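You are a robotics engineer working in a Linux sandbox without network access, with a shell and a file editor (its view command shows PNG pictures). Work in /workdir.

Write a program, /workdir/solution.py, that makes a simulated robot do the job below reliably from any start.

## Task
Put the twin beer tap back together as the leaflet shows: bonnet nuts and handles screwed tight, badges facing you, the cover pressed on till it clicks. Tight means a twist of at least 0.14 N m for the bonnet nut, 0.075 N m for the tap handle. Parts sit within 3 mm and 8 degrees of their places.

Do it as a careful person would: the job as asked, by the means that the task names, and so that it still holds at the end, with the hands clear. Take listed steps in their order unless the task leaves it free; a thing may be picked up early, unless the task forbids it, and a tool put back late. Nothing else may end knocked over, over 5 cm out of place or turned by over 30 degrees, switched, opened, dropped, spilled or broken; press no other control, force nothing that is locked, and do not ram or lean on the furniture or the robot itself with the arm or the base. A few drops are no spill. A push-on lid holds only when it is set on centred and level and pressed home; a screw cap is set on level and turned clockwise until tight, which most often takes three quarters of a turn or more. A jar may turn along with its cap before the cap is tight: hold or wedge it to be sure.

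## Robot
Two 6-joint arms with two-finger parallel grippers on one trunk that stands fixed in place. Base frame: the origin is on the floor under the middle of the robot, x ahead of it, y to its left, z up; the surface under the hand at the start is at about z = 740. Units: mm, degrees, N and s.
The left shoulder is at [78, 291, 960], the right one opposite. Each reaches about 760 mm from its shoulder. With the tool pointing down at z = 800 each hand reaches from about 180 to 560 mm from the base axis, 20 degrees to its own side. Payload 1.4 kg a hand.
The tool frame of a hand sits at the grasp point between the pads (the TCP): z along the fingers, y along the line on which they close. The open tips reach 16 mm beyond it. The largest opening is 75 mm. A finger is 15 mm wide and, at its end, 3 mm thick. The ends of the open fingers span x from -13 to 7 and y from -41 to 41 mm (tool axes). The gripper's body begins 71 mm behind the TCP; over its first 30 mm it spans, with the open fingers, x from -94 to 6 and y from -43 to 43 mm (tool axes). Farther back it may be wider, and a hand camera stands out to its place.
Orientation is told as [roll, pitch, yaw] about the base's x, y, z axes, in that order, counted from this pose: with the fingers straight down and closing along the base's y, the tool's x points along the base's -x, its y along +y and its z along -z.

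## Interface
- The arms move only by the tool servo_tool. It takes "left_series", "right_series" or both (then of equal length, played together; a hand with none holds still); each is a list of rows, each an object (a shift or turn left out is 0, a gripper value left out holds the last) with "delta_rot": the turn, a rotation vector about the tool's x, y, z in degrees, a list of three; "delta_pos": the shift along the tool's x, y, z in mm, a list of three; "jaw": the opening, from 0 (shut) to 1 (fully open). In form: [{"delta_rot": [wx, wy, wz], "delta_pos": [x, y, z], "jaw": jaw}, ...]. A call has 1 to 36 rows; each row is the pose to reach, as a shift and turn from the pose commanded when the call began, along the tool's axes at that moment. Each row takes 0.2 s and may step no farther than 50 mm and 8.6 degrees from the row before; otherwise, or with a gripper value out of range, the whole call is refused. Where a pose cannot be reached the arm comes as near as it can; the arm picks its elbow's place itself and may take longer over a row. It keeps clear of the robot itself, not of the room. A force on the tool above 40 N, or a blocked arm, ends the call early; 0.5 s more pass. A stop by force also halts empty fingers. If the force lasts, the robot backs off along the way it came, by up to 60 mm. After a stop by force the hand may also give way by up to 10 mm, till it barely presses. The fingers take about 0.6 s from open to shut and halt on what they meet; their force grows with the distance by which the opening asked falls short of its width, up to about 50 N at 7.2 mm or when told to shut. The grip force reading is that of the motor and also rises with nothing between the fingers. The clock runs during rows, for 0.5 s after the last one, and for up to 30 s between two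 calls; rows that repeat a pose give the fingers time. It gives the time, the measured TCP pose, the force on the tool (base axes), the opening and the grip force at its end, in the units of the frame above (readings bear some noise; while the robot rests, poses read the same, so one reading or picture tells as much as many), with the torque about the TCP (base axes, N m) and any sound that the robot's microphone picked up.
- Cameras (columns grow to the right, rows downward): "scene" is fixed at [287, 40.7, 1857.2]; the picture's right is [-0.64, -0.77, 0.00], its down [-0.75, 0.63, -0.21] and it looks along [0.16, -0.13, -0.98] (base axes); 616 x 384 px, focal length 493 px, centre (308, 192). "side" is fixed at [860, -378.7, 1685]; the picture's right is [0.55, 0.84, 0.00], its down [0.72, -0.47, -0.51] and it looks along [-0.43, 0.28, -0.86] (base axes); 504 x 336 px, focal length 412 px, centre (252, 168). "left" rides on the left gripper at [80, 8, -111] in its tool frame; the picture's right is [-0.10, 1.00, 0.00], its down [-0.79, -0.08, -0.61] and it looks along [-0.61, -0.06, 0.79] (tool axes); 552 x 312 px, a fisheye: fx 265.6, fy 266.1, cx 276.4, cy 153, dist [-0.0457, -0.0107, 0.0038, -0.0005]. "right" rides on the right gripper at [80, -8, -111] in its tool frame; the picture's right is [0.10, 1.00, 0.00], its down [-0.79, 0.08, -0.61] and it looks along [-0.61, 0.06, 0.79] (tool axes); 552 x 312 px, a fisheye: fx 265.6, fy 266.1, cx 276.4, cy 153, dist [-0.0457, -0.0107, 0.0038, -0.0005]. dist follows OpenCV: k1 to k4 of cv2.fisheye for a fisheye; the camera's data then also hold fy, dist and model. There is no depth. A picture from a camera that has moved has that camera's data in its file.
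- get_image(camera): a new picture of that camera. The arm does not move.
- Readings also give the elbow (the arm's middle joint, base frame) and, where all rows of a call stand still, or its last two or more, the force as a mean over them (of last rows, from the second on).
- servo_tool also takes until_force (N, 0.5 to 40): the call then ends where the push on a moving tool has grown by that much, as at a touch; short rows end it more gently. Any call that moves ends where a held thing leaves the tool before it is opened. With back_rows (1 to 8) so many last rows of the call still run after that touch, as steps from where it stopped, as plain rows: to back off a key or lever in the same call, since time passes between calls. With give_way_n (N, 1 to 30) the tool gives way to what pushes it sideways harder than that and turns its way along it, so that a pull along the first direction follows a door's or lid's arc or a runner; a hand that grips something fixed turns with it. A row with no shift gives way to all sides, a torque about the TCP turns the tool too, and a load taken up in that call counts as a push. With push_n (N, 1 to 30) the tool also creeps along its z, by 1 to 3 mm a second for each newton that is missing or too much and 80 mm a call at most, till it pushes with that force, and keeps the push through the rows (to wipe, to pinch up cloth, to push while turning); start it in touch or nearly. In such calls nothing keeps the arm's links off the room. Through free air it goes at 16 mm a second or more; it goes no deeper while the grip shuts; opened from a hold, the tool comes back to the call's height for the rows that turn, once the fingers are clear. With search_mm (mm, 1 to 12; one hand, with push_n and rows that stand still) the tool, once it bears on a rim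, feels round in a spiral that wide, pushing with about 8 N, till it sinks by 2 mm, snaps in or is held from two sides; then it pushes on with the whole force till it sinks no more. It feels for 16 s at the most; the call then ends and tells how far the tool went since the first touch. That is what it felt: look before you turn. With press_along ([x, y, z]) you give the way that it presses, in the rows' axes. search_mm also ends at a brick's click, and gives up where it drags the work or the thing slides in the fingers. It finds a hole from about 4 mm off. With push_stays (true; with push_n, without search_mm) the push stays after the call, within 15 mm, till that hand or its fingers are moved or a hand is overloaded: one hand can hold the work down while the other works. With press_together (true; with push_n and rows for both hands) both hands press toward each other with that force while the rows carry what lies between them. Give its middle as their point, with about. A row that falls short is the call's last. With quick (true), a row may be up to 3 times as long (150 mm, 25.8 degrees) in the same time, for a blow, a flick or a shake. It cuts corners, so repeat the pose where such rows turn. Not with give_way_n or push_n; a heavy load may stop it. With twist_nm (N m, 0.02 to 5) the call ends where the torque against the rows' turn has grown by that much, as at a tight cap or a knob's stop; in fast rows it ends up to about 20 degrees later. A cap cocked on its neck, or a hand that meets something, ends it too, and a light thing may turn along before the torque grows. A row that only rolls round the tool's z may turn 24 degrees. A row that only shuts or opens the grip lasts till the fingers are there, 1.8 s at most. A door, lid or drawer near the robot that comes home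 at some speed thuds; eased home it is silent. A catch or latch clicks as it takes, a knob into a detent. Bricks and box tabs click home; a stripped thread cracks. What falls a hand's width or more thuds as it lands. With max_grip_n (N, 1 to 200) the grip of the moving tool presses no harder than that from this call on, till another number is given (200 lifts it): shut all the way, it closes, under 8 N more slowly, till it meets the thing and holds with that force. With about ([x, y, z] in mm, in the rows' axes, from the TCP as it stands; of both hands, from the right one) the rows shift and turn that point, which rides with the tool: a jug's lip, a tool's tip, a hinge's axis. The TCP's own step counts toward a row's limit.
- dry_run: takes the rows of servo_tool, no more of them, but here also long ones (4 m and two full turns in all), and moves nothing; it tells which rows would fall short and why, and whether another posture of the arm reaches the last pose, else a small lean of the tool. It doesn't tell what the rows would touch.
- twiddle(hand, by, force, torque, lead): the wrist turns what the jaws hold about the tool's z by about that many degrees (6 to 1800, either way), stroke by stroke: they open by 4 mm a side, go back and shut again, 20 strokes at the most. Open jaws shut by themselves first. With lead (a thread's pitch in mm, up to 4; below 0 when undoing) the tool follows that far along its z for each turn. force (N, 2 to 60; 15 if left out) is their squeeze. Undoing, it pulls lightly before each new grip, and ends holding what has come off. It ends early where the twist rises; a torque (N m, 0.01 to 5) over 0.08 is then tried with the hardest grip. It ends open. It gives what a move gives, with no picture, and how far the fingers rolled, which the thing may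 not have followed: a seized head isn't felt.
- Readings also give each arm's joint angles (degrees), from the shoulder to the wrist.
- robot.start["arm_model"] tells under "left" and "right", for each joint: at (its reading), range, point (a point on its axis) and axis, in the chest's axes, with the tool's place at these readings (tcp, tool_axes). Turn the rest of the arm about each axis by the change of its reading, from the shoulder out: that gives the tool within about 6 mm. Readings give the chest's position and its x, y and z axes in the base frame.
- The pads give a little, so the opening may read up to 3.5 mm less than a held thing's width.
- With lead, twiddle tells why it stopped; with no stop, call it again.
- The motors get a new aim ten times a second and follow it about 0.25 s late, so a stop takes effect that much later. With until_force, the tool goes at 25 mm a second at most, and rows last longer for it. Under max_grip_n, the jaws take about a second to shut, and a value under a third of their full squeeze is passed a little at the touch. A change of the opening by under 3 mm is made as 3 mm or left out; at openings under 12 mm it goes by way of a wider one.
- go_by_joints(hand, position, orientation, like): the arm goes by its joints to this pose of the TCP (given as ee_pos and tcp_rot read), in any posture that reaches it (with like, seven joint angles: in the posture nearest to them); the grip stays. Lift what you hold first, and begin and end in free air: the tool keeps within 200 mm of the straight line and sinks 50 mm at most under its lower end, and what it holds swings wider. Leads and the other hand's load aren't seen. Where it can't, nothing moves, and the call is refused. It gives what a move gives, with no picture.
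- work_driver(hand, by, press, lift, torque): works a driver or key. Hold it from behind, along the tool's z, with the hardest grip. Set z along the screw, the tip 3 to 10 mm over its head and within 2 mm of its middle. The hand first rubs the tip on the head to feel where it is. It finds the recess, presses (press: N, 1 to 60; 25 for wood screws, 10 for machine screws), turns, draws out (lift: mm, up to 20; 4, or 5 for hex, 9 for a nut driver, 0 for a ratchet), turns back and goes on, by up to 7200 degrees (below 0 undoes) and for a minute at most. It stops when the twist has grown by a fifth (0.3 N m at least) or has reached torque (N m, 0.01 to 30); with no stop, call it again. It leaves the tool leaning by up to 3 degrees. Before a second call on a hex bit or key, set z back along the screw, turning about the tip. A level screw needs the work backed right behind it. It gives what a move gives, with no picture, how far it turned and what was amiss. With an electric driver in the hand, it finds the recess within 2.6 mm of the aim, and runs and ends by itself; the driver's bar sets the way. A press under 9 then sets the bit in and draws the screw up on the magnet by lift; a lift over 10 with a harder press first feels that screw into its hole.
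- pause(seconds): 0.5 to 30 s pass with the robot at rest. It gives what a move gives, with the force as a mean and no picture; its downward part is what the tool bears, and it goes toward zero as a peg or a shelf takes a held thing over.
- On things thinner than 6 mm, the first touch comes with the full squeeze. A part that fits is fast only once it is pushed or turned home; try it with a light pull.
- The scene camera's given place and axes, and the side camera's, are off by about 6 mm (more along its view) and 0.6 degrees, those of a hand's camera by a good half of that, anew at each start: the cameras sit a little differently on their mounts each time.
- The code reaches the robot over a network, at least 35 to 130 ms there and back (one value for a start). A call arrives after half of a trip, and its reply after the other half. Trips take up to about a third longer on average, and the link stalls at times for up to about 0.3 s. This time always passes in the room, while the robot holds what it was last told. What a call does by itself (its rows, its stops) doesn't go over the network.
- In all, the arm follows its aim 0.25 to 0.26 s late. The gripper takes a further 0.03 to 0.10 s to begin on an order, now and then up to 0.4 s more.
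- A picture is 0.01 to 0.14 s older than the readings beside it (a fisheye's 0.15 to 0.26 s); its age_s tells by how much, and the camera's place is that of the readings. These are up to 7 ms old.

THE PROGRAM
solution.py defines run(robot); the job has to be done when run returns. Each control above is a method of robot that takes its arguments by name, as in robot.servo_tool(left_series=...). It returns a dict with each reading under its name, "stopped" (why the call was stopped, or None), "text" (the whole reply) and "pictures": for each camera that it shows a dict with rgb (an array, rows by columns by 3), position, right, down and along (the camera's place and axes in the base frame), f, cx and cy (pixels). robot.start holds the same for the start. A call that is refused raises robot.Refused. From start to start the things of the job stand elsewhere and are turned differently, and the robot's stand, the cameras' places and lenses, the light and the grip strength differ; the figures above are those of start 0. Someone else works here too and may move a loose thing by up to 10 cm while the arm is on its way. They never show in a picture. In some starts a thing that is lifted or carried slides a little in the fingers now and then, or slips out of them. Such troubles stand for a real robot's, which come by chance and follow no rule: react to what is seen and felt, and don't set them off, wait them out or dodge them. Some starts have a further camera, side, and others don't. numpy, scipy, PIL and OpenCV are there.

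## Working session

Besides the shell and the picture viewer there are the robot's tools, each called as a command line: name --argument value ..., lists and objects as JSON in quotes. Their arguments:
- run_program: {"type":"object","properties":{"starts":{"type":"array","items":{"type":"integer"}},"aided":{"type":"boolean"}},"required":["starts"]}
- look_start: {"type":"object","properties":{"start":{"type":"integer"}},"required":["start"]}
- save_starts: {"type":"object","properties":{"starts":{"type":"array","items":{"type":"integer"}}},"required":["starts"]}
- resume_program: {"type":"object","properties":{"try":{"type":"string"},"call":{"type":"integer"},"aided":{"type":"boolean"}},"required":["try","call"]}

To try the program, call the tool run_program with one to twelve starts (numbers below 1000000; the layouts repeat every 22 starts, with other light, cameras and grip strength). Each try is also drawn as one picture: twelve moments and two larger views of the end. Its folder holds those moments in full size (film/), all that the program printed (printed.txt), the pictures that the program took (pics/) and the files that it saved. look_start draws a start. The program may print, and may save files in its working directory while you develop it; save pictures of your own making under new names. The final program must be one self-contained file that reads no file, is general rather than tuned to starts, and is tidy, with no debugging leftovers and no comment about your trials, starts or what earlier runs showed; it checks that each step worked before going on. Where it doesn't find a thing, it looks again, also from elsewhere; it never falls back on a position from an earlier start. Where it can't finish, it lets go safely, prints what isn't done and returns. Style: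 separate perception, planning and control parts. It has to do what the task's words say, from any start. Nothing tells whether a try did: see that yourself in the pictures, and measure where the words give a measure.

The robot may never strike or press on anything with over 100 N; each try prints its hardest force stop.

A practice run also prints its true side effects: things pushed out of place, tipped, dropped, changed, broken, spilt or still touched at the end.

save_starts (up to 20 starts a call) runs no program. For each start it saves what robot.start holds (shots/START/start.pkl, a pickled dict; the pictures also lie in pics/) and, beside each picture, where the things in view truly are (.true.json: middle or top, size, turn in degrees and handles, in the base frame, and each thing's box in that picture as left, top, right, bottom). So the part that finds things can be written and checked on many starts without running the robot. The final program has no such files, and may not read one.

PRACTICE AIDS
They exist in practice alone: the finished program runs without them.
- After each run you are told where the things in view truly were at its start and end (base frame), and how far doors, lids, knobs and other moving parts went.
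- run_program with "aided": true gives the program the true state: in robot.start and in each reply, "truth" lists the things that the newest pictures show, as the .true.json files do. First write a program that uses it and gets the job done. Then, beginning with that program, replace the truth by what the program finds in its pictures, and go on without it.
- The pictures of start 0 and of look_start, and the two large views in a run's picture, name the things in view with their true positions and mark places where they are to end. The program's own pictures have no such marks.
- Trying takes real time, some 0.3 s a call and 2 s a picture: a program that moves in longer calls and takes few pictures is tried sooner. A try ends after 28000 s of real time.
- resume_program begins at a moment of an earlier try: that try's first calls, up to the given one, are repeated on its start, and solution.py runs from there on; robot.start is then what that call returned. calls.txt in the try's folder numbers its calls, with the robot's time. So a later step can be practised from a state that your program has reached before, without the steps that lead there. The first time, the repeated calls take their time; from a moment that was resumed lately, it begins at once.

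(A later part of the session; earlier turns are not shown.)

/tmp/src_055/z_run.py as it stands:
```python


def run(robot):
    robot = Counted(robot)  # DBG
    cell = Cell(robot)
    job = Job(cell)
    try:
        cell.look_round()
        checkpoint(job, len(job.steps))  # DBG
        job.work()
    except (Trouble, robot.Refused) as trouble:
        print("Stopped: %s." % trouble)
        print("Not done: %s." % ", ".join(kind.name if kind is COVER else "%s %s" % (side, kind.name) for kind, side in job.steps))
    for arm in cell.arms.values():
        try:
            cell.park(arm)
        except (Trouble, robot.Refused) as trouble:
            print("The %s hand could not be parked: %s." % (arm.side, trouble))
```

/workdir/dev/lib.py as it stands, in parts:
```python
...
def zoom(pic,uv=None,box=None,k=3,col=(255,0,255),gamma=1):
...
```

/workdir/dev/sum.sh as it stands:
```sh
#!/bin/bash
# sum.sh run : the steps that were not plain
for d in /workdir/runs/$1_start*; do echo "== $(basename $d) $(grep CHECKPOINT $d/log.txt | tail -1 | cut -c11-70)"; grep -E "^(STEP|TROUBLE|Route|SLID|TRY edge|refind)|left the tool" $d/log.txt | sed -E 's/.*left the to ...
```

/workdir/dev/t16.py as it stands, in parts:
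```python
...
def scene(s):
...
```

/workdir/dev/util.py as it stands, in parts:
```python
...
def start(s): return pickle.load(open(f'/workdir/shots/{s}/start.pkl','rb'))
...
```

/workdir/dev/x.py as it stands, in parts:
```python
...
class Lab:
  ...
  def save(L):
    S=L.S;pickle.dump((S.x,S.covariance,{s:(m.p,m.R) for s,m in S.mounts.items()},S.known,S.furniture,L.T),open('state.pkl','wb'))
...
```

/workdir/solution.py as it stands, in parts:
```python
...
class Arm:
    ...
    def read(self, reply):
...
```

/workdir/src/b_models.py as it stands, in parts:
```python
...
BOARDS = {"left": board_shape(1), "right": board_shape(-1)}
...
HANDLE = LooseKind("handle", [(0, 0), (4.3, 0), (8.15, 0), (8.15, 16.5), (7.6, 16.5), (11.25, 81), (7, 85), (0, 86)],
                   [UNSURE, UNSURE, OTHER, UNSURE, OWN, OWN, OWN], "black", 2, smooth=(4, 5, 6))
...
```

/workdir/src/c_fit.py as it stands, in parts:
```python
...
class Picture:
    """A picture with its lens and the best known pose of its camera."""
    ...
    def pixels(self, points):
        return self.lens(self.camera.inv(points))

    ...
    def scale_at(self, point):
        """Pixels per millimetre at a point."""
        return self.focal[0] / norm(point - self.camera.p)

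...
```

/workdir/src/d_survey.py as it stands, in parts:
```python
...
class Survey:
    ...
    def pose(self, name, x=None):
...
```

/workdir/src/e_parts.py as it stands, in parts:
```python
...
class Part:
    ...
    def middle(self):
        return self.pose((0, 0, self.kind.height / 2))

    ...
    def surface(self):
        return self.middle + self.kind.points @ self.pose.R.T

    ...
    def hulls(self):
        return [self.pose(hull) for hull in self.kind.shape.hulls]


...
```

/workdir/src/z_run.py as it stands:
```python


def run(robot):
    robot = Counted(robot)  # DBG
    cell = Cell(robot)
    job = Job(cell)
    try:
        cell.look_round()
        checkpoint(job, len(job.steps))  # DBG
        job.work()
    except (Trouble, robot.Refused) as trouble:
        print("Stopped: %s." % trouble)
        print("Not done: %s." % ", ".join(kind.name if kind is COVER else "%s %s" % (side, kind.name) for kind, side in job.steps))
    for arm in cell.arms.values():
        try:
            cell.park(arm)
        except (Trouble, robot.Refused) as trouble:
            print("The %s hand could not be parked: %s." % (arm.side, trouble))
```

```bash
cd /workdir && cat > /tmp/a.py <<'E'
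from t16 import *
import t16, lib
np.random.seed(4);S,parts=scene(4);tap=S.pose('tap')
d=start(4); ims=[]
H=[p for p in parts if p.kind is HANDLE][0]
for cam in ('scene','side','left'):
    p=Picture(cam,d['pictures'][cam]); uv=p.pixels(H.middle); r=110*p.scale_at(H.middle)
    b=S.pose('left board')(BOARDS['left'].hulls[0]) if 'left board' in S.known else H.middle[None]
    ims.append(cv2.resize(zoom(p,[(p.pixels(H.surface[::3]),(255,0,255)),(p.pixels(b),(255,255,0))],(uv[0]-r,uv[1]-r,uv[0]+r,uv[1]+r),5,gamma=.7),(450,450)))
Image.fromarray(np.hstack(ims)).save('/workdir/v/a.png'); print(S.known)
E
rm v/a.png; dev/py /tmp/a.py; cat dev/t16.py | cut -c1-250 | head -24
```

```text
['tap', 'left board']
from lib import *
# direct-plan feasibility on all saved starts from truth
VERB[0]=0
import pickle
def scene(s):
    S=Survey();S.covariance*=0;T=truth(s)
    f='/workdir/dev/taps2.pkl';taps=pickle.load(open(f,'rb')) if os.path.exists(f) else {}
    if s not in taps:
        S2=Survey();d=start(s);pics=[Picture(n,d['pictures'][n]) for n in d['pictures'] if n not in SIDES]
        S2.find_tap(pics)
        for p in pics:S2.align([p]);S2.improve(p)
        S2.find_others(pics);taps=pickle.load(open(f,'rb')) if os.path.exists(f) else {};taps[s]=(S2.state('tap'),S2.furniture);pickle.dump(taps,open(f,'wb'))
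    S.reset('tap',taps[s][0],[0]*3);S.furniture=taps[s][1];S.bare=np.array(grid(np.arange(270., 560, 15), np.arange(-560., 560, 15), TABLE));tap=S.pose('tap')
    for t in T:
        if t['name']=='parts board':S.reset(('left' if tap.inv(t['centre'])[1]>0 else 'right')+' board',[*t['centre'][:2],wrap(t['yaw']+90)],[0]*3)
    parts=[]
    for t in T:
        k=NAMES.get(t['name'])
        if k:
            ax=rz(t['yaw']+180)@ry(t['tilt']%180)@UP;R=frames_along(ax[None])[0];parts.append(Part(k,Pose(np.array(t['centre'])-ax*k.height/2+[0,0,.3],R)))
    parts+=[Part(k,S.pose(sd+' board')@racked(k,sd)) for sd in SIDES for k in(LEVER,BADGE) if sd+' board' in S.known]
    return S,parts

ORDER=(COVER,SEAT_RING,LEVER,FRICTION_RING,NUT,HANDLE,BADGE)
```

View /workdir/v/a.png

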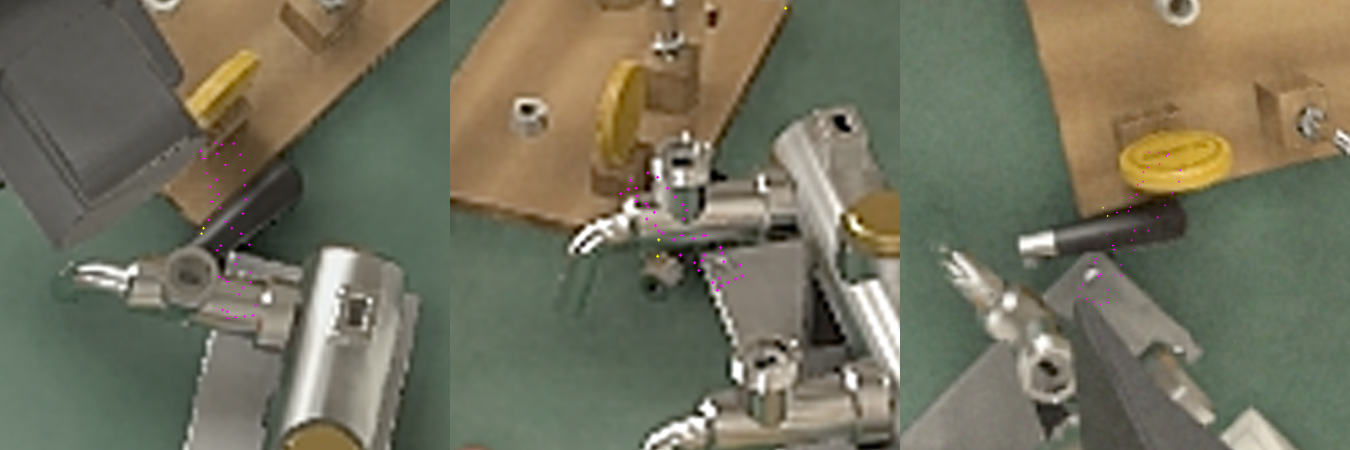

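```bash
cd /workdir && cat dev/build.sh && dev/build.sh && wc -l solution.py src/*.py && python3 -c "import ast;ast.parse(open('solution.py').read())"
```

```text
#!/bin/bash
# usage: build.sh experiment.py  -> solution.py
cd /workdir; cat src/[a-y]_*.py dev/dbg.py ${1:-src/z_run.py} > solution.py; python -m py_compile solution.py && wc -l solution.py
2945 solution.py
  2945 solution.py
   327 src/a_geometry.py
   156 src/b_models.py
   258 src/c_fit.py
   421 src/d_survey.py
   243 src/e_parts.py
   124 src/m_paths.py
   341 src/n_grasps.py
   177 src/p_arm.py
   227 src/q_cell.py
   287 src/r_carry.py
   127 src/s_fasten.py
   168 src/t_job.py
    18 src/z_run.py
  5819 total
```

```bash
cd /workdir && cat src/t_job.py src/z_run.py dev/dbg.py
```

```text
# ----------------------------------------------------------------------------
# The job
# ----------------------------------------------------------------------------

STEPS = [(COVER, "left")] + [(kind, side) for kind in (SEAT_RING, LEVER, FRICTION_RING, NUT, HANDLE, BADGE) for side in SIDES]


class Job:
    """Works through the leaflet's steps."""

    SEATED_FIT = {COVER: 0.52, SEAT_RING: 0.54, LEVER: 0.44, FRICTION_RING: 0.56, NUT: 0.44, HANDLE: 0.56, BADGE: 0.56}
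    RING_HIDDEN = 0.3  # Less red than this shows at the friction ring's place once the nut is over it.

    def __init__(self, cell):
        self.cell, self.survey = cell, cell.survey
        self.steps, self.carry, self.lost_at, self.askew = list(STEPS), None, None, None

    def routes(self, part, side):
        return Routes(self.survey, [arm.side for arm in self.cell.usable], self.cell.room_to_plan(part), part, side)

    def follow(self, part, pictures, route, side, fussy):
        """Moves a part along its route."""
        cell = self.cell
        dbg("Route", part.kind.name[:4], route.purpose, route.cost, (route.pick.side, round(angle(route.pick.tool.axis, -UP)), round(angle(route.place.tool.axis, -UP))), self.survey.pose("tap").inv(part.middle).round(), round(part.tilt))  # DBG
        self.carry = carry = Carry(cell, part, route, fussy)
        if route.purpose == "drag":
            cell.parts.append(Part(part.kind, carry.drag(pictures), 0.7))
            return
        carry.take(pictures)
        carry.bring()
        if route.purpose == "rest":
            carry.set_down()
            carry.release()
            cell.parts.append(Part(part.kind, carry.pose))
            return
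        try:
            carry.insert(side)
        except Trouble:
            if carry.holding:
                raise
        carry.release()

    def make_room(self, points, wanted=None):
        """Moves a loose part that lies close to these points on to a free spot; tells whether there was one to move."""
        gaps = [(Solids(part.solids()).distance(points).min(), part) for part in self.cell.parts
                if part is not wanted and part.kind in LOOSE_KINDS and part.match > 0.55]
        for gap, guess in sorted(gaps, key=first):
            part, pictures = self.cell.inspect(guess) if gap < 22 else (None, [])
            route = self.routes(part, "left").aside() if part else Route()
            if route.cost < np.inf:
                self.follow(part, pictures, route, None, False)
                return True
        return False

    def move_part(self, kind, side, may_rest, fussy):
        """Moves a part on to its seat, or else prepares for that by one move; tells whether it is on its seat."""
        cell, wanted = self.cell, sum(other is kind for other, _ in self.steps)
        self.carry = None
        try:
            part, pictures = (self.askew, []) if self.askew else cell.find(kind, side, wanted, self.lost_at)
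        except Hopeless:
            if self.lost_at is not None and self.make_room(self.lost_at + 15 * circle(6)):
                return False
            raise
        self.lost_at = self.askew = None
        route = self.routes(part, side).best(may_rest)
        if (route.cost == np.inf or route.purpose == "drag" or cell.mishaps_at(part)) and self.make_room(part.surface, part):
            return False
        if route.cost == np.inf:
            dbg("Route", kind.name[:4], "inf", self.survey.pose("tap").inv(part.middle).round(), round(part.tilt))  # DBG
            cell.awkward.append(part.middle)
            raise Trouble("no hand can take the %s from where it lies" % kind.name)
        self.follow(part, pictures, route, side, fussy)
        return route.purpose == "fit"

    def sits_askew(self, kind, side, fussy):
        pose, seat = self.survey.pose("part"), self.survey.pose("tap") @ seat_of(kind, side)
        most_tilt = 15 if kind is LEVER else 4.5 if kind is BADGE and fussy else 9
        return pose.p[2] - seat.p[2] > TOO_HIGH[kind] or angle(pose.axis, UP) > most_tilt

    def check_seat(self, kind, side, fussy):
        """Makes sure that the part which was let go sits on its seat, or on the start of its thread."""
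        cell, survey, least = self.cell, self.survey, self.SEATED_FIT[kind]
        if kind in (FRICTION_RING, NUT, HANDLE):
            survey.loosen(side + " lever", [3, 0.5])
        fit = self.carry.look() if self.carry else 0.0
        if fit < least + 0.08 or kind in (NUT, BADGE) or self.sits_askew(kind, side, fussy):
            proper = (survey.pose("tap") @ seat_of(kind, side)).shifted(THREAD_LENGTH * UP * (kind in (NUT, HANDLE)))
            guesses = [(proper, [0.6, 0.6, 2, 3, 3, 3])]
            if norm((survey.pose("part").p - proper.p) * [1, 1, 0.4]) < 30:
                guesses.append((survey.pose("part"), [2, 2, 3, 6, 6, 6]))
            cell.parts.append(expected := Part(kind, guesses[-1][0]))
            try:
                pictures = cell.close_views(expected)
            finally:
                cell.parts.remove(expected)
            fit = survey.refind(guesses, pictures, cell.clutter()) if pictures else fit
            pictures and (snap(pictures[-1], survey, {"part": fit}, kind), rep(self.carry or expected, cell, proper))  # DBG
            if kind is NUT and pictures:
                ring = Part(FRICTION_RING, survey.pose("tap") @ seat_of(FRICTION_RING, side))
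                dbg("RED", colour_share(ring, pictures))  # DBG
                least = 0.0 if colour_share(ring, pictures) < self.RING_HIDDEN else np.inf
        if fit < least:
            raise Astray("the %s is not on its place" % kind.name)
        if fit >= self.SEATED_FIT[kind] and self.sits_askew(kind, side, fussy):
            self.askew = Part(kind, survey.pose("part"), guided=True)
            cell.parts.append(self.askew)
            raise Astray("the %s sits askew" % kind.name)

    def let_go(self, side):
        """After a mishap: sets down what is still held, frees the hands, and notes where to look for the part.

        Tells whether the part may have stayed on its seat.
        """
        carry, cell, on_seat = self.carry, self.cell, False
        if carry:
            cell.setbacks.append((carry.arm.side, (carry.place if carry.taken else carry.pick).tool))
            if not carry.taken:
                cell.awkward.append(carry.part.middle)
                carry.part.match = 0.5 if carry.kind in LOOSE_KINDS else 1.0
            with suppress(Trouble):
                carry.give_up(side)
            on_seat, self.lost_at = carry.at_seat, carry.pose.p
        self.carry = None
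        self.survey.hand_over(None)
        for arm in cell.arms.values():
            arm.back_off()
        return on_seat

    def fasten(self, kind, side):
        if kind is COVER:
            Fastening(self.cell, kind, side).press()
        elif kind in (NUT, HANDLE):
            Fastening(self.cell, kind, side).screw()

    def fit(self, kind, side):
        """Does one step of the leaflet, trying again after mishaps."""
        moves, mishaps, on_seat = 0, 0, False
        while moves + mishaps < 24:
            try:
                on_seat = on_seat or self.move_part(kind, side, moves <= mishaps // 3, mishaps < 4)
                if not on_seat:
                    moves += 1
                    continue
                self.check_seat(kind, side, mishaps < 2)
                self.carry = self.lost_at = None
                self.fasten(kind, side)
                self.survey.mount(kind, side)
                self.cell.setbacks.clear()
                return
            except Trouble as trouble:
                dbg("TROUBLE", kind.name, side, trouble)  # DBG
                mishaps += 1
                on_seat = (self.let_go(side) or on_seat) and not isinstance(trouble, Astray)
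                if isinstance(trouble, Astray) and self.lost_at is None:
                    self.lost_at = self.survey.pose("part").p
                if isinstance(trouble, Hopeless):
                    raise
        raise Trouble("the %s could not be brought to its place" % kind.name)

    def work(self):
        while self.steps:
            dbg("STEP", self.steps[0][0].name, self.steps[0][1])  # DBG
            self.fit(*self.steps[0])
            del self.steps[0]
            checkpoint(self, len(self.steps))  # DBG


def run(robot):
    robot = Counted(robot)  # DBG
    cell = Cell(robot)
    job = Job(cell)
    try:
        cell.look_round()
        checkpoint(job, len(job.steps))  # DBG
        job.work()
    except (Trouble, robot.Refused) as trouble:
        print("Stopped: %s." % trouble)
        print("Not done: %s." % ", ".join(kind.name if kind is COVER else "%s %s" % (side, kind.name) for kind, side in job.steps))
    for arm in cell.arms.values():
        try:
            cell.park(arm)
        except (Trouble, robot.Refused) as trouble:
            print("The %s hand could not be parked: %s." % (arm.side, trouble))


# ---- development only ----
import pickle, time, os
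_LOG = []
def dbg(*a):
    if not _LOG: _LOG.append(open('log.txt', 'a'))
    print(*[np.round(v, 2).tolist() if isinstance(v, np.ndarray) else round(v, 2) if isinstance(v, float) else v for v in a], file=_LOG[0], flush=True)
TRACE = []
def words(reply):
    return ' / '.join(l for l in reply['text'].split('\n') if l.strip() and not l.startswith(('left_', 'right_', 'time', 'chest', 'left joints allow', 'right joints allow')))
def trace(arm, aims, opening, options):
    TRACE.append((arm.side, aims[-1].p, aims[-1].R, arm.joints, arm.reply[arm.side + '_joint angles'], arm.force, arm.torque, len(aims)))
    dbg('  send', arm.side[0], len(aims), 'to', arm.pose.p.round(1), 'err', (arm.reading.p - aims[-1].p).round(1), turn_of(arm.reading.R @ aims[-1].R.T).round(1), 'F', arm.force, 'T', arm.torque, 'w', arm.width, arm.reply[arm.side + '_finger_force'], options or '', words(arm.reply))
def pack(p):
    return dict(name=p.name, png=cv2.imencode('.png', p.rgb)[1], data=p.data, camera=(p.camera.p, p.camera.R), joints=p.joints, free=np.packbits(p.free > .5), tool=p.tool and (p.tool.p, p.tool.R), width=getattr(p, 'width', None))
def unpack(d):
    p = Picture(d['name'], dict(d['data'], rgb=cv2.imdecode(d['png'], 1))); p.camera = Pose(*d['camera']); p.joints = d['joints']
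    p.free = np.unpackbits(d['free'])[:p.free.size].reshape(p.free.shape).astype(np.float32); p.tool = d['tool'] and Pose(*d['tool']); p.width = d['width']; return p
def pack_survey(S):
    return dict(x=S.x.copy(), covariance=S.covariance.copy(), mounts={s: (m.p, m.R) for s, m in S.mounts.items()}, known=list(S.known), furniture=S.furniture, leaflet=S.leaflet, bare=S.bare, joints=dict(S.joints))
def unpack_survey(d, S=None):
    S = S or Survey(); n = len(d['x']); S.x[:n] = d['x']; S.covariance[:n, :n] = d['covariance']; S.mounts = {s: Pose(*m) for s, m in d['mounts'].items()}
    S.known, S.furniture = list(d['known']), d['furniture']; S.joints.update(d['joints']); S.leaflet = d.get('leaflet'); S.bare = d.get('bare', np.array(grid(np.arange(270., 560, 15), np.arange(-560., 560, 15), TABLE))); return S
SNAP = [0]; LAST = [{}]
def snap(picture, S, fits, kind):
    seen = picture.camera.inv @ S.pose('part'); pickle.dump(dict(no=SNAP[0] + 1, kind=kind.name, held=S.holder, seen=(seen.p, seen.R), pic=pack(picture), size=S.state('part size')[0]), open('snaps.pkl', 'ab'))
    k = 3; uv = picture.pixels(S.pose('part')((0, 0, 10))); x0, y0 = int(uv[0]) - 55, int(uv[1]) - 60
    M = np.array([[k, 0, -x0 * k + 1], [0, k, -y0 * k + 1]], float)
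    im = cv2.warpAffine((255 * (picture.rgb / 255) ** .75).astype(np.uint8), M, (330, 360), flags=cv2.INTER_CUBIC)
    for n, c in [('tap', (0, 255, 255)), ('part', (255, 0, 255))] + [(n, (255, 255, 0)) for n in S.known if 'lever' in n]:
        pts = S.pose(n)(S.shapes[n].edges(S.pose(n), picture.camera.p)[0])
        for a in picture.pixels(pts) @ M[:, :2].T + M[:, 2]:
            if abs(a).max() < 1e4: cv2.circle(im, tuple(np.round(a).astype(int)), 1 if n == 'part' else 0, c, -1)
    im = np.ascontiguousarray(im[::-1, ::-1]); SNAP[0] += 1
    cv2.putText(im, '%d %s' % (SNAP[0], {n[:1]: round(v, 2) for n, v in fits.items()}), (3, 13), 0, .4, (255, 255, 0), 1, cv2.LINE_AA)
    cv2.imwrite('s_%03d.png' % SNAP[0], im[..., ::-1]); LAST[0] = fits
class Counted:
    def __init__(s, robot, n=0): s._r, s.n, s.start, s.Refused = robot, n, robot.start, robot.Refused
    def __getattr__(s, name):
        def call(**k):
            s.n += 1; r = getattr(s._r, name)(**k)
            if r.get('truth'): s.truth = r['truth']
            return r
        return call
def all_kinds(): return {k.name: k for k in LOOSE_KINDS + (LEVER, BADGE)}
def checkpoint(J, name):
    C = J.cell; S = C.survey
    d = dict(n=C.robot.n, survey=pack_survey(S), parts=[(p.kind.name, p.pose.p, p.pose.R, p.match) for p in C.parts], usable=[a.side for a in C.usable], fixed=C.fixed_cameras,
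             steps=[(k.name, s) for k, s in J.steps], arms={s: (a.aim.p, a.aim.R, a.lag) for s, a in C.arms.items()})
    pickle.dump(d, open('cp_%s.pkl' % name, 'wb')); dbg('CHECKPOINT', name, 'call', d['n'], 'real %.0f cpu %.0f rss %d' % (time.time() - T0, time.process_time(), __import__('resource').getrusage(0).ru_maxrss / 1024))
T0 = time.time()
def restore(robot, path):
    d = pickle.load(open('/workdir/runs/' + path, 'rb')); C = Cell(Counted(robot, d['n'])); S = C.survey; K = all_kinds(); J = Job(C)
    C.parts = [Part(K[n], Pose(p, R), m) for n, p, R, m in d['parts'] if K[n] in LOOSE_KINDS] + [part for (k, s), part in C.racked.items() if (k.name, s) in d['steps']]; C.usable = [C.arms[s] for s in d['usable']]; C.fixed_cameras = d['fixed']
    J.steps = [(K[n], s) for n, s in d['steps']]
    for step in STEPS:
        if step not in J.steps: S.mount(*step)
    unpack_survey(d['survey'], S); C.stock_boards()
    for s, (p, R, lag) in d['arms'].items(): C.arms[s].aim, C.arms[s].lag = Pose(p, R), lag
    return J
TRUE_NAMES = {'cover': 'manifold cover', 'handle': 'tap handle'}
def true_of(C, kind, near):
    T = [t for t in getattr(C.robot, 'truth', []) if TRUE_NAMES.get(kind.name, kind.name) in t['name']]
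    return min(T, key=lambda t: norm(np.array(t['centre']) - near), default={'centre': None})
def rep(K, cell=None, seat=None):
    if isinstance(K, Part): K = __import__('types').SimpleNamespace(cell=cell, kind=K.kind, seat=seat, arm=cell.usable[0])
    C = K.cell; S = C.survey; P = S.pose('part'); mid = P((0, 0, K.kind.height / 2)); t = true_of(C, K.kind, mid); off = S.pose('tap').R.T @ (P.p - K.seat.p)
    dbg('T', SNAP[0], K.kind.name[:6], 'H' if S.holder else '-', 'fit %.2f' % LAST[0].get('part', 0), 'off', off.round(1), 'tilt', round(angle(P.axis, UP)), 'F', K.arm.force.round(0).astype(int),
        *(('true', round(t['foot_top_z'][0] - K.seat.p[2], 1), 't%d' % t['tilt'], 'e-t', (mid - t['centre']).round(0).astype(int)) if t['centre'] else ()),
        *[('lev', S.state(n).round(0).astype(int).tolist(), true_of(C, LEVER, S.pose(n).p).get('tilt')) for n in S.known if 'lever' in n and norm(S.pose(n).p - K.seat.p) < 70])
```

run_program --starts '[4,18,8,11,19,21]' --aided true

```text
start 4: the program ran to its end; ended at 428 s after 283 calls; force stops 0; side effects: none; picture: runs/063_start4/film.png
truly, at the start (base frame, mm): seat ring middle [249.0, 481.0, 756.0], turned -26.0 degrees; ball lever middle [297.0, 541.0, 788.0], turned -77.0 degrees; friction ring middle [189.0, 243.0, 744.0], turned -117.0 degrees; beer badge middle [313.0, 468.0, 783.0], turned -77.0 degrees; seat ring middle [561.0, 73.0, 746.0], turned 150.0 degrees; ball lever middle [691.0, 216.0, 788.0], turned -52.0 degrees; friction ring middle [366.0, 258.0, 744.0], turned -81.0 degrees; water badge middle [645.0, 275.0, 783.0], turned -52.0 degrees; bonnet nut middle [222.0, 611.0, 767.0], turned -99.0 degrees; tap handle middle [363.0, 447.0, 751.0], turned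 -25.0 degrees; bonnet nut middle [581.0, 274.0, 767.0], turned -59.0 degrees; tap handle middle [511.0, 41.0, 751.0], turned -101.0 degrees; manifold cover middle [392.0, 182.0, 747.0], turned -54.0 degrees; parts board middle [257.0, 532.0, 759.0], turned -77.0 degrees
truly, at the end (base frame, mm): seat ring middle [387.0, 401.0, 839.0], turned -104.0 degrees; ball lever middle [387.0, 401.0, 855.0], turned -45.0 degrees; friction ring middle [189.0, 243.0, 744.0], turned -117.0 degrees; beer badge middle [313.0, 468.0, 783.0], turned -77.0 degrees; seat ring middle [485.0, 302.0, 839.0], turned 166.0 degrees; ball lever middle [486.0, 302.0, 855.0], turned -43.0 degrees; friction ring middle [387.0, 402.0, 858.0], turned -35.0 degrees; water badge middle [645.0, 275.0, 783.0], turned -52.0 degrees; bonnet nut middle [222.0, 611.0, 767.0], turned -99.0 degrees; tap handle middle [363.0, 447.0, 751.0], turned -26.0 degrees; bonnet nut middle [581.0, 274.0, 767.0], turned -59.0 degrees; tap handle middle [511.0, 41.0, 751.0], turned -101.0 degrees; manifold cover middle [489.0, 404.0, 843.0], turned -7.0 degrees; parts board middle [257.0, 532.0, 759.0], turned -77.0 degrees
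Stopped: no friction ring could be found.
Not done: right friction ring, left bonnet nut, right bonnet nut, left handle, right handle, left badge, right badge.

start 18: the program crashed; ended at 601 s after 346 calls; force stops 0; side effects: none; picture: runs/063_start18/film.png
truly, at the start (base frame, mm): seat ring middle [364.0, 112.0, 746.0], turned -4.0 degrees; ball lever middle [540.0, 143.0, 788.0], turned -82.0 degrees; friction ring middle [490.0, 10.0, 750.0], turned -169.0 degrees; beer badge middle [551.0, 69.0, 783.0], turned -82.0 degrees; seat ring middle [443.0, -195.0, 746.0], turned 146.0 degrees; ball lever middle [471.0, -399.0, 788.0], turned -61.0 degrees; friction ring middle [570.0, -217.0, 750.0], turned 154.0 degrees; water badge middle [435.0, -333.0, 783.0], turned -61.0 degrees; bonnet nut middle [429.0, -128.0, 757.0], turned -6.0 degrees; tap handle middle [393.0, 341.0, 751.0], turned 108.0 degrees; bonnet nut middle [393.0, -371.0, 767.0], turned 133.0 degrees; tap handle middle [479.0, -282.0, 750.0], turned 68.0 degrees; manifold cover middle [292.0, -123.0, 747.0], turned -56.0 degrees; parts board middle [500.0, 138.0, 759.0], turned -82.0 degrees; parts board middle [436.0, -418.0, 759.0], turned -61.0 degrees
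truly, at the end (base frame, mm): seat ring middle [457.0, -90.0, 839.0], turned -31.0 degrees; ball lever middle [456.0, -91.0, 855.0], turned -89.0 degrees; friction ring middle [456.0, -91.0, 858.0], turned 139.0 degrees; beer badge middle [551.0, 69.0, 783.0], turned -82.0 degrees; seat ring middle [457.0, -231.0, 839.0], turned 150.0 degrees; ball lever middle [457.0, -231.0, 855.0], turned -88.0 degrees; friction ring middle [603.0, -258.0, 744.0], turned 11.0 degrees; water badge middle [435.0, -333.0, 783.0], turned -61.0 degrees; bonnet nut middle [429.0, -128.0, 757.0], turned -6.0 degrees; tap handle middle [393.0, 341.0, 751.0], turned 108.0 degrees; bonnet nut middle [393.0, -371.0, 767.0], turned 133.0 degrees; tap handle middle [479.0, -282.0, 750.0], turned 68.0 degrees; manifold cover middle [532.0, -160.0, 843.0], turned -96.0 degrees; leaflet middle [726.0, -268.0, 873.0], turned -96.0 degrees; parts board middle [436.0, -418.0, 759.0], turned -61.0 degrees; parts board middle [500.0, 138.0, 759.0], turned -82.0 degrees
odule_as_main
  File "<frozen runpy>", line 88, in _run_code
  File "solution.py", line 2937, in run
    job.work()
    ~~~~~~~~^^
  File "solution.py", line 2854, in work
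    self.fit(*self.steps[0])
    ~~~~~~~~^^^^^^^^^^^^^^^^
  File "solution.py", line 2831, in fit
    on_seat = on_seat or self.move_part(kind, side, moves <= mishaps // 3, mishaps < 4)
                         ~~~~~~~~~~~~~~^^^^^^^^^^^^^^^^^^^^^^^^^^^^^^^^^^^^^^^^^^^^^^^^
  File "solution.py", line 2750, in move_part
    part, pictures = (self.askew, []) if self.askew else cell.find(kind, side, wanted, self.lost_at)
                                                         ~~~~~~~~~^^^^^^^^^^^^^^^^^^^^^^^^^^^^^^^^^^
  File "solution.py", line 2270, in find
    part, pictures = self.inspect(min(guesses, key=lambda guess: (
                     ~~~~~~~~~~~~^^^^^^^^^^^^^^^^^^^^^^^^^^^^^^^^^
        self.mishaps_at(guess), -tap.inv(guess.middle)[1] * sign_of(side))))
        ^^^^^^^^^^^^^^^^^^^^^^^^^^^^^^^^^^^^^^^^^^^^^^^^^^^^^^^^^^^^^^^^^^^^
  File "solution.py", line 2202, in inspect
    pictures = self.close_views(guess)
  File "solution.py", line 2195, in close_views
    pictures += self.views(arm, part.middle, choices, blockers)
                ~~~~~~~~~~^^^^^^^^^^^^^^^^^^^^^^^^^^^^^^^^^^^^^
  File "solution.py", line 2108, in views
    arm.travel(joints, room)
    ~~~~~~~~~~^^^^^^^^^^^^^^
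  File "solution.py", line 1965, in travel
    stopped = next(filter(None, (self.send(aims[k:k + 36], opening) for k in range(0, len(aims), 36))), None)
  File "solution.py", line 1965, in <genexpr>
    stopped = next(filter(None, (self.send(aims[k:k + 36], opening) for k in range(0, len(aims), 36))), None)
                                 ~~~~~~~~~^^^^^^^^^^^^^^^^^^^^^^^^^
  File "solution.py", line 1941, in send
    self.read(self.robot.servo_tool(**{self.side + "_series": rows}, **options))
    ~~~~~~~~~^^^^^^^^^^^^^^^^^^^^^^^^^^^^^^^^^^^^^^^^^^^^^^^^^^^^^^^^^^^^^^^^^^^
  File "solution.py", line 1915, in read
    self.survey.moved(self.side, self.joints)
    ~~~~~~~~~~~~~~~~~^^^^^^^^^^^^^^^^^^^^^^^^
  File "solution.py", line 879, in moved
    self._fade(side, np.exp(-np.abs(joints - self.joints.get(side, joints)) / self.FADING), self.ARM[6:12])
                                    ~~~~~~~^~~~~~~~~~~~~~~~~~~~~~~~~~~~~~~
TypeError: unsupported operand type(s) for -: 'NoneType' and 'float'

start 8: the program ran to its end; ended at 1174 s after 661 calls; force stops 0; side effects: none; picture: runs/063_start8/film.png
truly, at the start (base frame, mm): seat ring middle [625.0, 151.0, 746.0], turned -167.0 degrees; ball lever middle [485.0, 177.0, 788.0], turned -87.0 degrees; friction ring middle [413.0, -122.0, 744.0], turned 148.0 degrees; beer badge middle [488.0, 102.0, 783.0], turned -87.0 degrees; seat ring middle [565.0, -363.0, 746.0], turned 26.0 degrees; ball lever middle [464.0, -388.0, 788.0], turned -90.0 degrees; friction ring middle [561.0, -283.0, 744.0], turned -113.0 degrees; water badge middle [464.0, -313.0, 783.0], turned -90.0 degrees; bonnet nut middle [309.0, 24.0, 757.0], turned -73.0 degrees; tap handle middle [301.0, 126.0, 751.0],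 turned -71.0 degrees; bonnet nut middle [216.0, -329.0, 757.0], turned 118.0 degrees; tap handle middle [276.0, -166.0, 751.0], turned -64.0 degrees; manifold cover middle [262.0, -225.0, 747.0], turned 79.0 degrees; parts board middle [445.0, 175.0, 759.0], turned -87.0 degrees; parts board middle [424.0, -388.0, 759.0], turned -90.0 degrees
truly, at the end (base frame, mm): seat ring middle [457.0, -180.0, 839.0], turned -162.0 degrees; ball lever middle [458.0, -40.0, 855.0], turned -89.0 degrees; beer badge middle [488.0, 102.0, 783.0], turned -87.0 degrees; ball lever middle [458.0, -181.0, 855.0], turned -91.0 degrees; friction ring middle [458.0, -181.0, 858.0], turned -84.0 degrees; water badge middle [464.0, -313.0, 783.0], turned -90.0 degrees; bonnet nut middle [457.0, -40.0, 849.0], turned -103.0 degrees; tap handle middle [301.0, 126.0, 751.0], turned -71.0 degrees; bonnet nut middle [216.0, -329.0, 757.0], turned 118.0 degrees; tap handle middle [276.0, -166.0, 751.0], turned -64.0 degrees; manifold cover middle [532.0, -110.0, 843.0], turned 31.0 degrees; parts board middle [424.0, -388.0, 759.0], turned -90.0 degrees; parts board middle [445.0, 175.0, 759.0], turned -87.0 degrees
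Stopped: no bonnet nut could be found.
Not done: right bonnet nut, left handle, right handle, left badge, right badge.

start 11: the program ran to its end; ended at 4689 s after 2424 calls; force stops 0; side effects: none; picture: runs/063_start11/film.png
truly, at the start (base frame, mm): seat ring middle [284.0, 123.0, 746.0], turned 57.0 degrees; ball lever middle [520.0, 224.0, 788.0], turned -113.0 degrees; friction ring middle [481.0, -63.0, 750.0], turned -75.0 degrees; beer badge middle [490.0, 155.0, 783.0], turned -113.0 degrees; seat ring middle [432.0, -215.0, 756.0], turned 17.0 degrees; ball lever middle [498.0, -330.0, 788.0], turned -92.0 degrees; friction ring middle [350.0, -132.0, 744.0], turned -11.0 degrees; water badge middle [501.0, -256.0, 783.0], turned -92.0 degrees; bonnet nut middle [578.0, 62.0, 761.0], turned -40.0 degrees; tap handle middle [450.0, 287.0, 760.0], turned 164.0 degrees; bonnet nut middle [224.0, -95.0, 757.0], turned 89.0 degrees; tap handle middle [314.0, -381.0, 751.0], turned -178.0 degrees; manifold cover middle [367.0, -37.0, 747.0], turned 62.0 degrees; parts board middle [483.0, 239.0, 759.0], turned -113.0 degrees; parts board middle [458.0, -329.0, 759.0], turned -92.0 degrees
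truly, at the end (base frame, mm): ball lever middle [456.0, 10.0, 855.0], turned -91.0 degrees; beer badge middle [490.0, 155.0, 783.0], turned -113.0 degrees; seat ring middle [429.0, -117.0, 750.0], turned -79.0 degrees; ball lever middle [425.0, -97.0, 748.0], turned 5.0 degrees; water badge middle [501.0, -255.0, 783.0], turned -92.0 degrees; bonnet nut middle [457.0, 10.0, 849.0], turned -95.0 degrees; tap handle middle [456.0, 10.0, 922.0], turned 140.0 degrees; bonnet nut middle [457.0, -130.0, 849.0], turned 169.0 degrees; tap handle middle [532.0, -15.0, 836.0], turned -108.0 degrees; manifold cover middle [532.0, -60.0, 843.0], turned 42.0 degrees; parts board middle [457.0, -329.0, 759.0], turned -92.0 degrees; parts board middle [483.0, 239.0, 759.0], turned -113.0 degrees
Stopped: no handle could be found.
Not done: right handle, left badge, right badge.

start 19: the program ran to its end; ended at 1343 s after 731 calls; force stops 0; side effects: none; picture: runs/063_start19/film.png
truly, at the start (base frame, mm): seat ring middle [393.0, 218.0, 749.0], turned 95.0 degrees; ball lever middle [527.0, 144.0, 788.0], turned -90.0 degrees; friction ring middle [597.0, 49.0, 744.0], turned -56.0 degrees; beer badge middle [528.0, 69.0, 783.0], turned -90.0 degrees; seat ring middle [542.0, -483.0, 756.0], turned -48.0 degrees; ball lever middle [560.0, -399.0, 788.0], turned -89.0 degrees; friction ring middle [401.0, -229.0, 744.0], turned 143.0 degrees; water badge middle [558.0, -324.0, 783.0], turned -89.0 degrees; bonnet nut middle [448.0, 116.0, 767.0], turned 32.0 degrees; tap handle middle [340.0, 67.0, 751.0], turned -116.0 degrees; bonnet nut middle [667.0, -289.0, 757.0], turned 84.0 degrees; tap handle middle [475.0, -418.0, 761.0],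 turned 132.0 degrees; manifold cover middle [312.0, -312.0, 747.0], turned -112.0 degrees; parts board middle [487.0, 144.0, 759.0], turned -90.0 degrees; parts board middle [520.0, -400.0, 759.0], turned -89.0 degrees
truly, at the end (base frame, mm): seat ring middle [507.0, -40.0, 839.0], turned 0.0 degrees; ball lever middle [507.0, -41.0, 855.0], turned -91.0 degrees; friction ring middle [507.0, -40.0, 858.0], turned -20.0 degrees; beer badge middle [582.0, -40.0, 861.0], turned -90.0 degrees; seat ring middle [507.0, -180.0, 839.0], turned 1.0 degrees; ball lever middle [507.0, -180.0, 855.0], turned -93.0 degrees; water badge middle [582.0, -180.0, 861.0], turned -91.0 degrees; bonnet nut middle [507.0, -40.0, 849.0], turned 22.0 degrees; tap handle middle [507.0, -41.0, 922.0], turned 164.0 degrees; bonnet nut middle [507.0, -180.0, 849.0], turned 105.0 degrees; tap handle middle [507.0, -180.0, 922.0], turned -180.0 degrees; manifold cover middle [582.0, -110.0, 843.0], turned -142.0 degrees; parts board middle [487.0, 144.0, 759.0], turned -90.0 degrees; parts board middle [520.0, -400.0, 759.0], turned -89.0 degrees

start 21: the program ran to its end; ended at 421 s after 243 calls; force stops 0; side effects: none; picture: runs/063_start21/film.png
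truly, at the start (base frame, mm): seat ring middle [564.0, 27.0, 746.0], turned 13.0 degrees; ball lever middle [487.0, 155.0, 788.0], turned -90.0 degrees; friction ring middle [405.0, 298.0, 744.0], turned 40.0 degrees; beer badge middle [487.0, 80.0, 783.0], turned -90.0 degrees; seat ring middle [311.0, -83.0, 746.0], turned -125.0 degrees; ball lever middle [459.0, -357.0, 788.0], turned -90.0 degrees; friction ring middle [620.0, -469.0, 744.0], turned -53.0 degrees; water badge middle [458.0, -282.0, 783.0], turned -90.0 degrees; bonnet nut middle [276.0, 304.0, 757.0], turned -163.0 degrees; tap handle middle [323.0, 88.0, 751.0], turned -88.0 degrees; bonnet nut middle [493.0, -451.0, 767.0], turned 1.0 degrees; tap handle middle [466.0, -551.0, 751.0], turned -152.0 degrees; manifold cover middle [614.0, 181.0, 747.0], turned -69.0 degrees; parts board middle [447.0, 155.0, 759.0], turned -90.0 degrees; parts board middle [419.0, -357.0, 759.0], turned -90.0 degrees
truly, at the end (base frame, mm): seat ring middle [564.0, 27.0, 746.0], turned 13.0 degrees; ball lever middle [487.0, 155.0, 788.0], turned -90.0 degrees; friction ring middle [405.0, 298.0, 744.0], turned 40.0 degrees; beer badge middle [487.0, 80.0, 783.0], turned -90.0 degrees; seat ring middle [457.0, -40.0, 839.0], turned -134.0 degrees; ball lever middle [459.0, -357.0, 788.0], turned -90.0 degrees; friction ring middle [620.0, -469.0, 744.0], turned -53.0 degrees; water badge middle [458.0, -282.0, 783.0], turned -90.0 degrees; bonnet nut middle [276.0, 304.0, 757.0], turned -163.0 degrees; tap handle middle [321.0, 158.0, 751.0], turned -157.0 degrees; bonnet nut middle [493.0, -451.0, 767.0], turned 1.0 degrees; tap handle middle [466.0, -551.0, 751.0], turned -152.0 degrees; manifold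 cover middle [532.0, -110.0, 843.0], turned -28.0 degrees; parts board middle [419.0, -357.0, 759.0], turned -90.0 degrees; parts board middle [447.0, 155.0, 759.0], turned -90.0 degrees
Stopped: no seat ring could be found.
Not done: right seat ring, left ball lever, right ball lever, left friction ring, right friction ring, left bonnet nut, right bonnet nut, left handle, right handle, left badge, right badge.
```

```bash
cd /workdir && dev/sum.sh 063 170 | head -230
```

```text
== 063_start11  3 call 1397 real 1929 cpu 355 rss 439
cover left: cove fit 0.92 right 20 20 [-165 23 7] 0 | !the cover is no longer where it was | cove fit 0.89 right 20 20 [-192 111 7] 0 | e | 
seat ring left: seat fit 0.83 right 10 10 [-248 183 6] 0 | e | e | e | e | 
friction ring right: fric fit 0.89 right 10 10 [-182 -72 4] 0 | e | e | e | e | e | e | e | e | e | e | e | e | e | e | !the friction ring does not go into its place | fr
handle right: hand fit 0.68 right 27 60 [-218 -322 11] 87 | S | e | refind [0.58 0.55] | !the handle sits askew | hand fit 0.51 left 57 50 [-83 -70 182] 10 | !the handle 
== 063_start18  7 call 269 real 338 cpu 76 rss 441
friction ring left: fric rest 3.88 left 23 20 [-42 170 10] 91 | fric fit 2.2 left 12 80 [-213 190 10] 92 | e | e | 
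friction ring right: fric inf [38 -57 10] 19 | !no hand can take the friction ring from where it lies | fric inf [38 -57 10] 0 | !no hand can take the friction ring from 
== 063_start19  0 call 730 real 923 cpu 135 rss 438
== 063_start21  11 call 115 real 141 cpu 28 rss 439
seat ring right: !no seat ring could be found | 
== 063_start4  7 call 218 real 252 cpu 50 rss 358
cover left: cove fit 0.71 left 10 10 [-227 -89 7] 0 | !the cover is no longer where it was | cove fit 0.66 left 10 10 [-283 -106 7] 0 | e | 
friction ring right: !no friction ring could be found | 
== 063_start8  5 call 533 real 632 cpu 115 rss 492
seat ring left: seat fit 1.36 left 40 40 [94 259 6] 0 | !the seat ring is no longer where it was | seat fit 0.83 right 11 10 [34 -254 6] 1 | e | 
seat ring right: seat fit 1.52 left 40 40 [93 261 6] 1 | e | e | e | e | e | e | 
friction ring left: fric fit 1.21 left 29 30 [-119 -12 4] 1 | e | e | e | 
bonnet nut right: !no bonnet nut could be found | 
```

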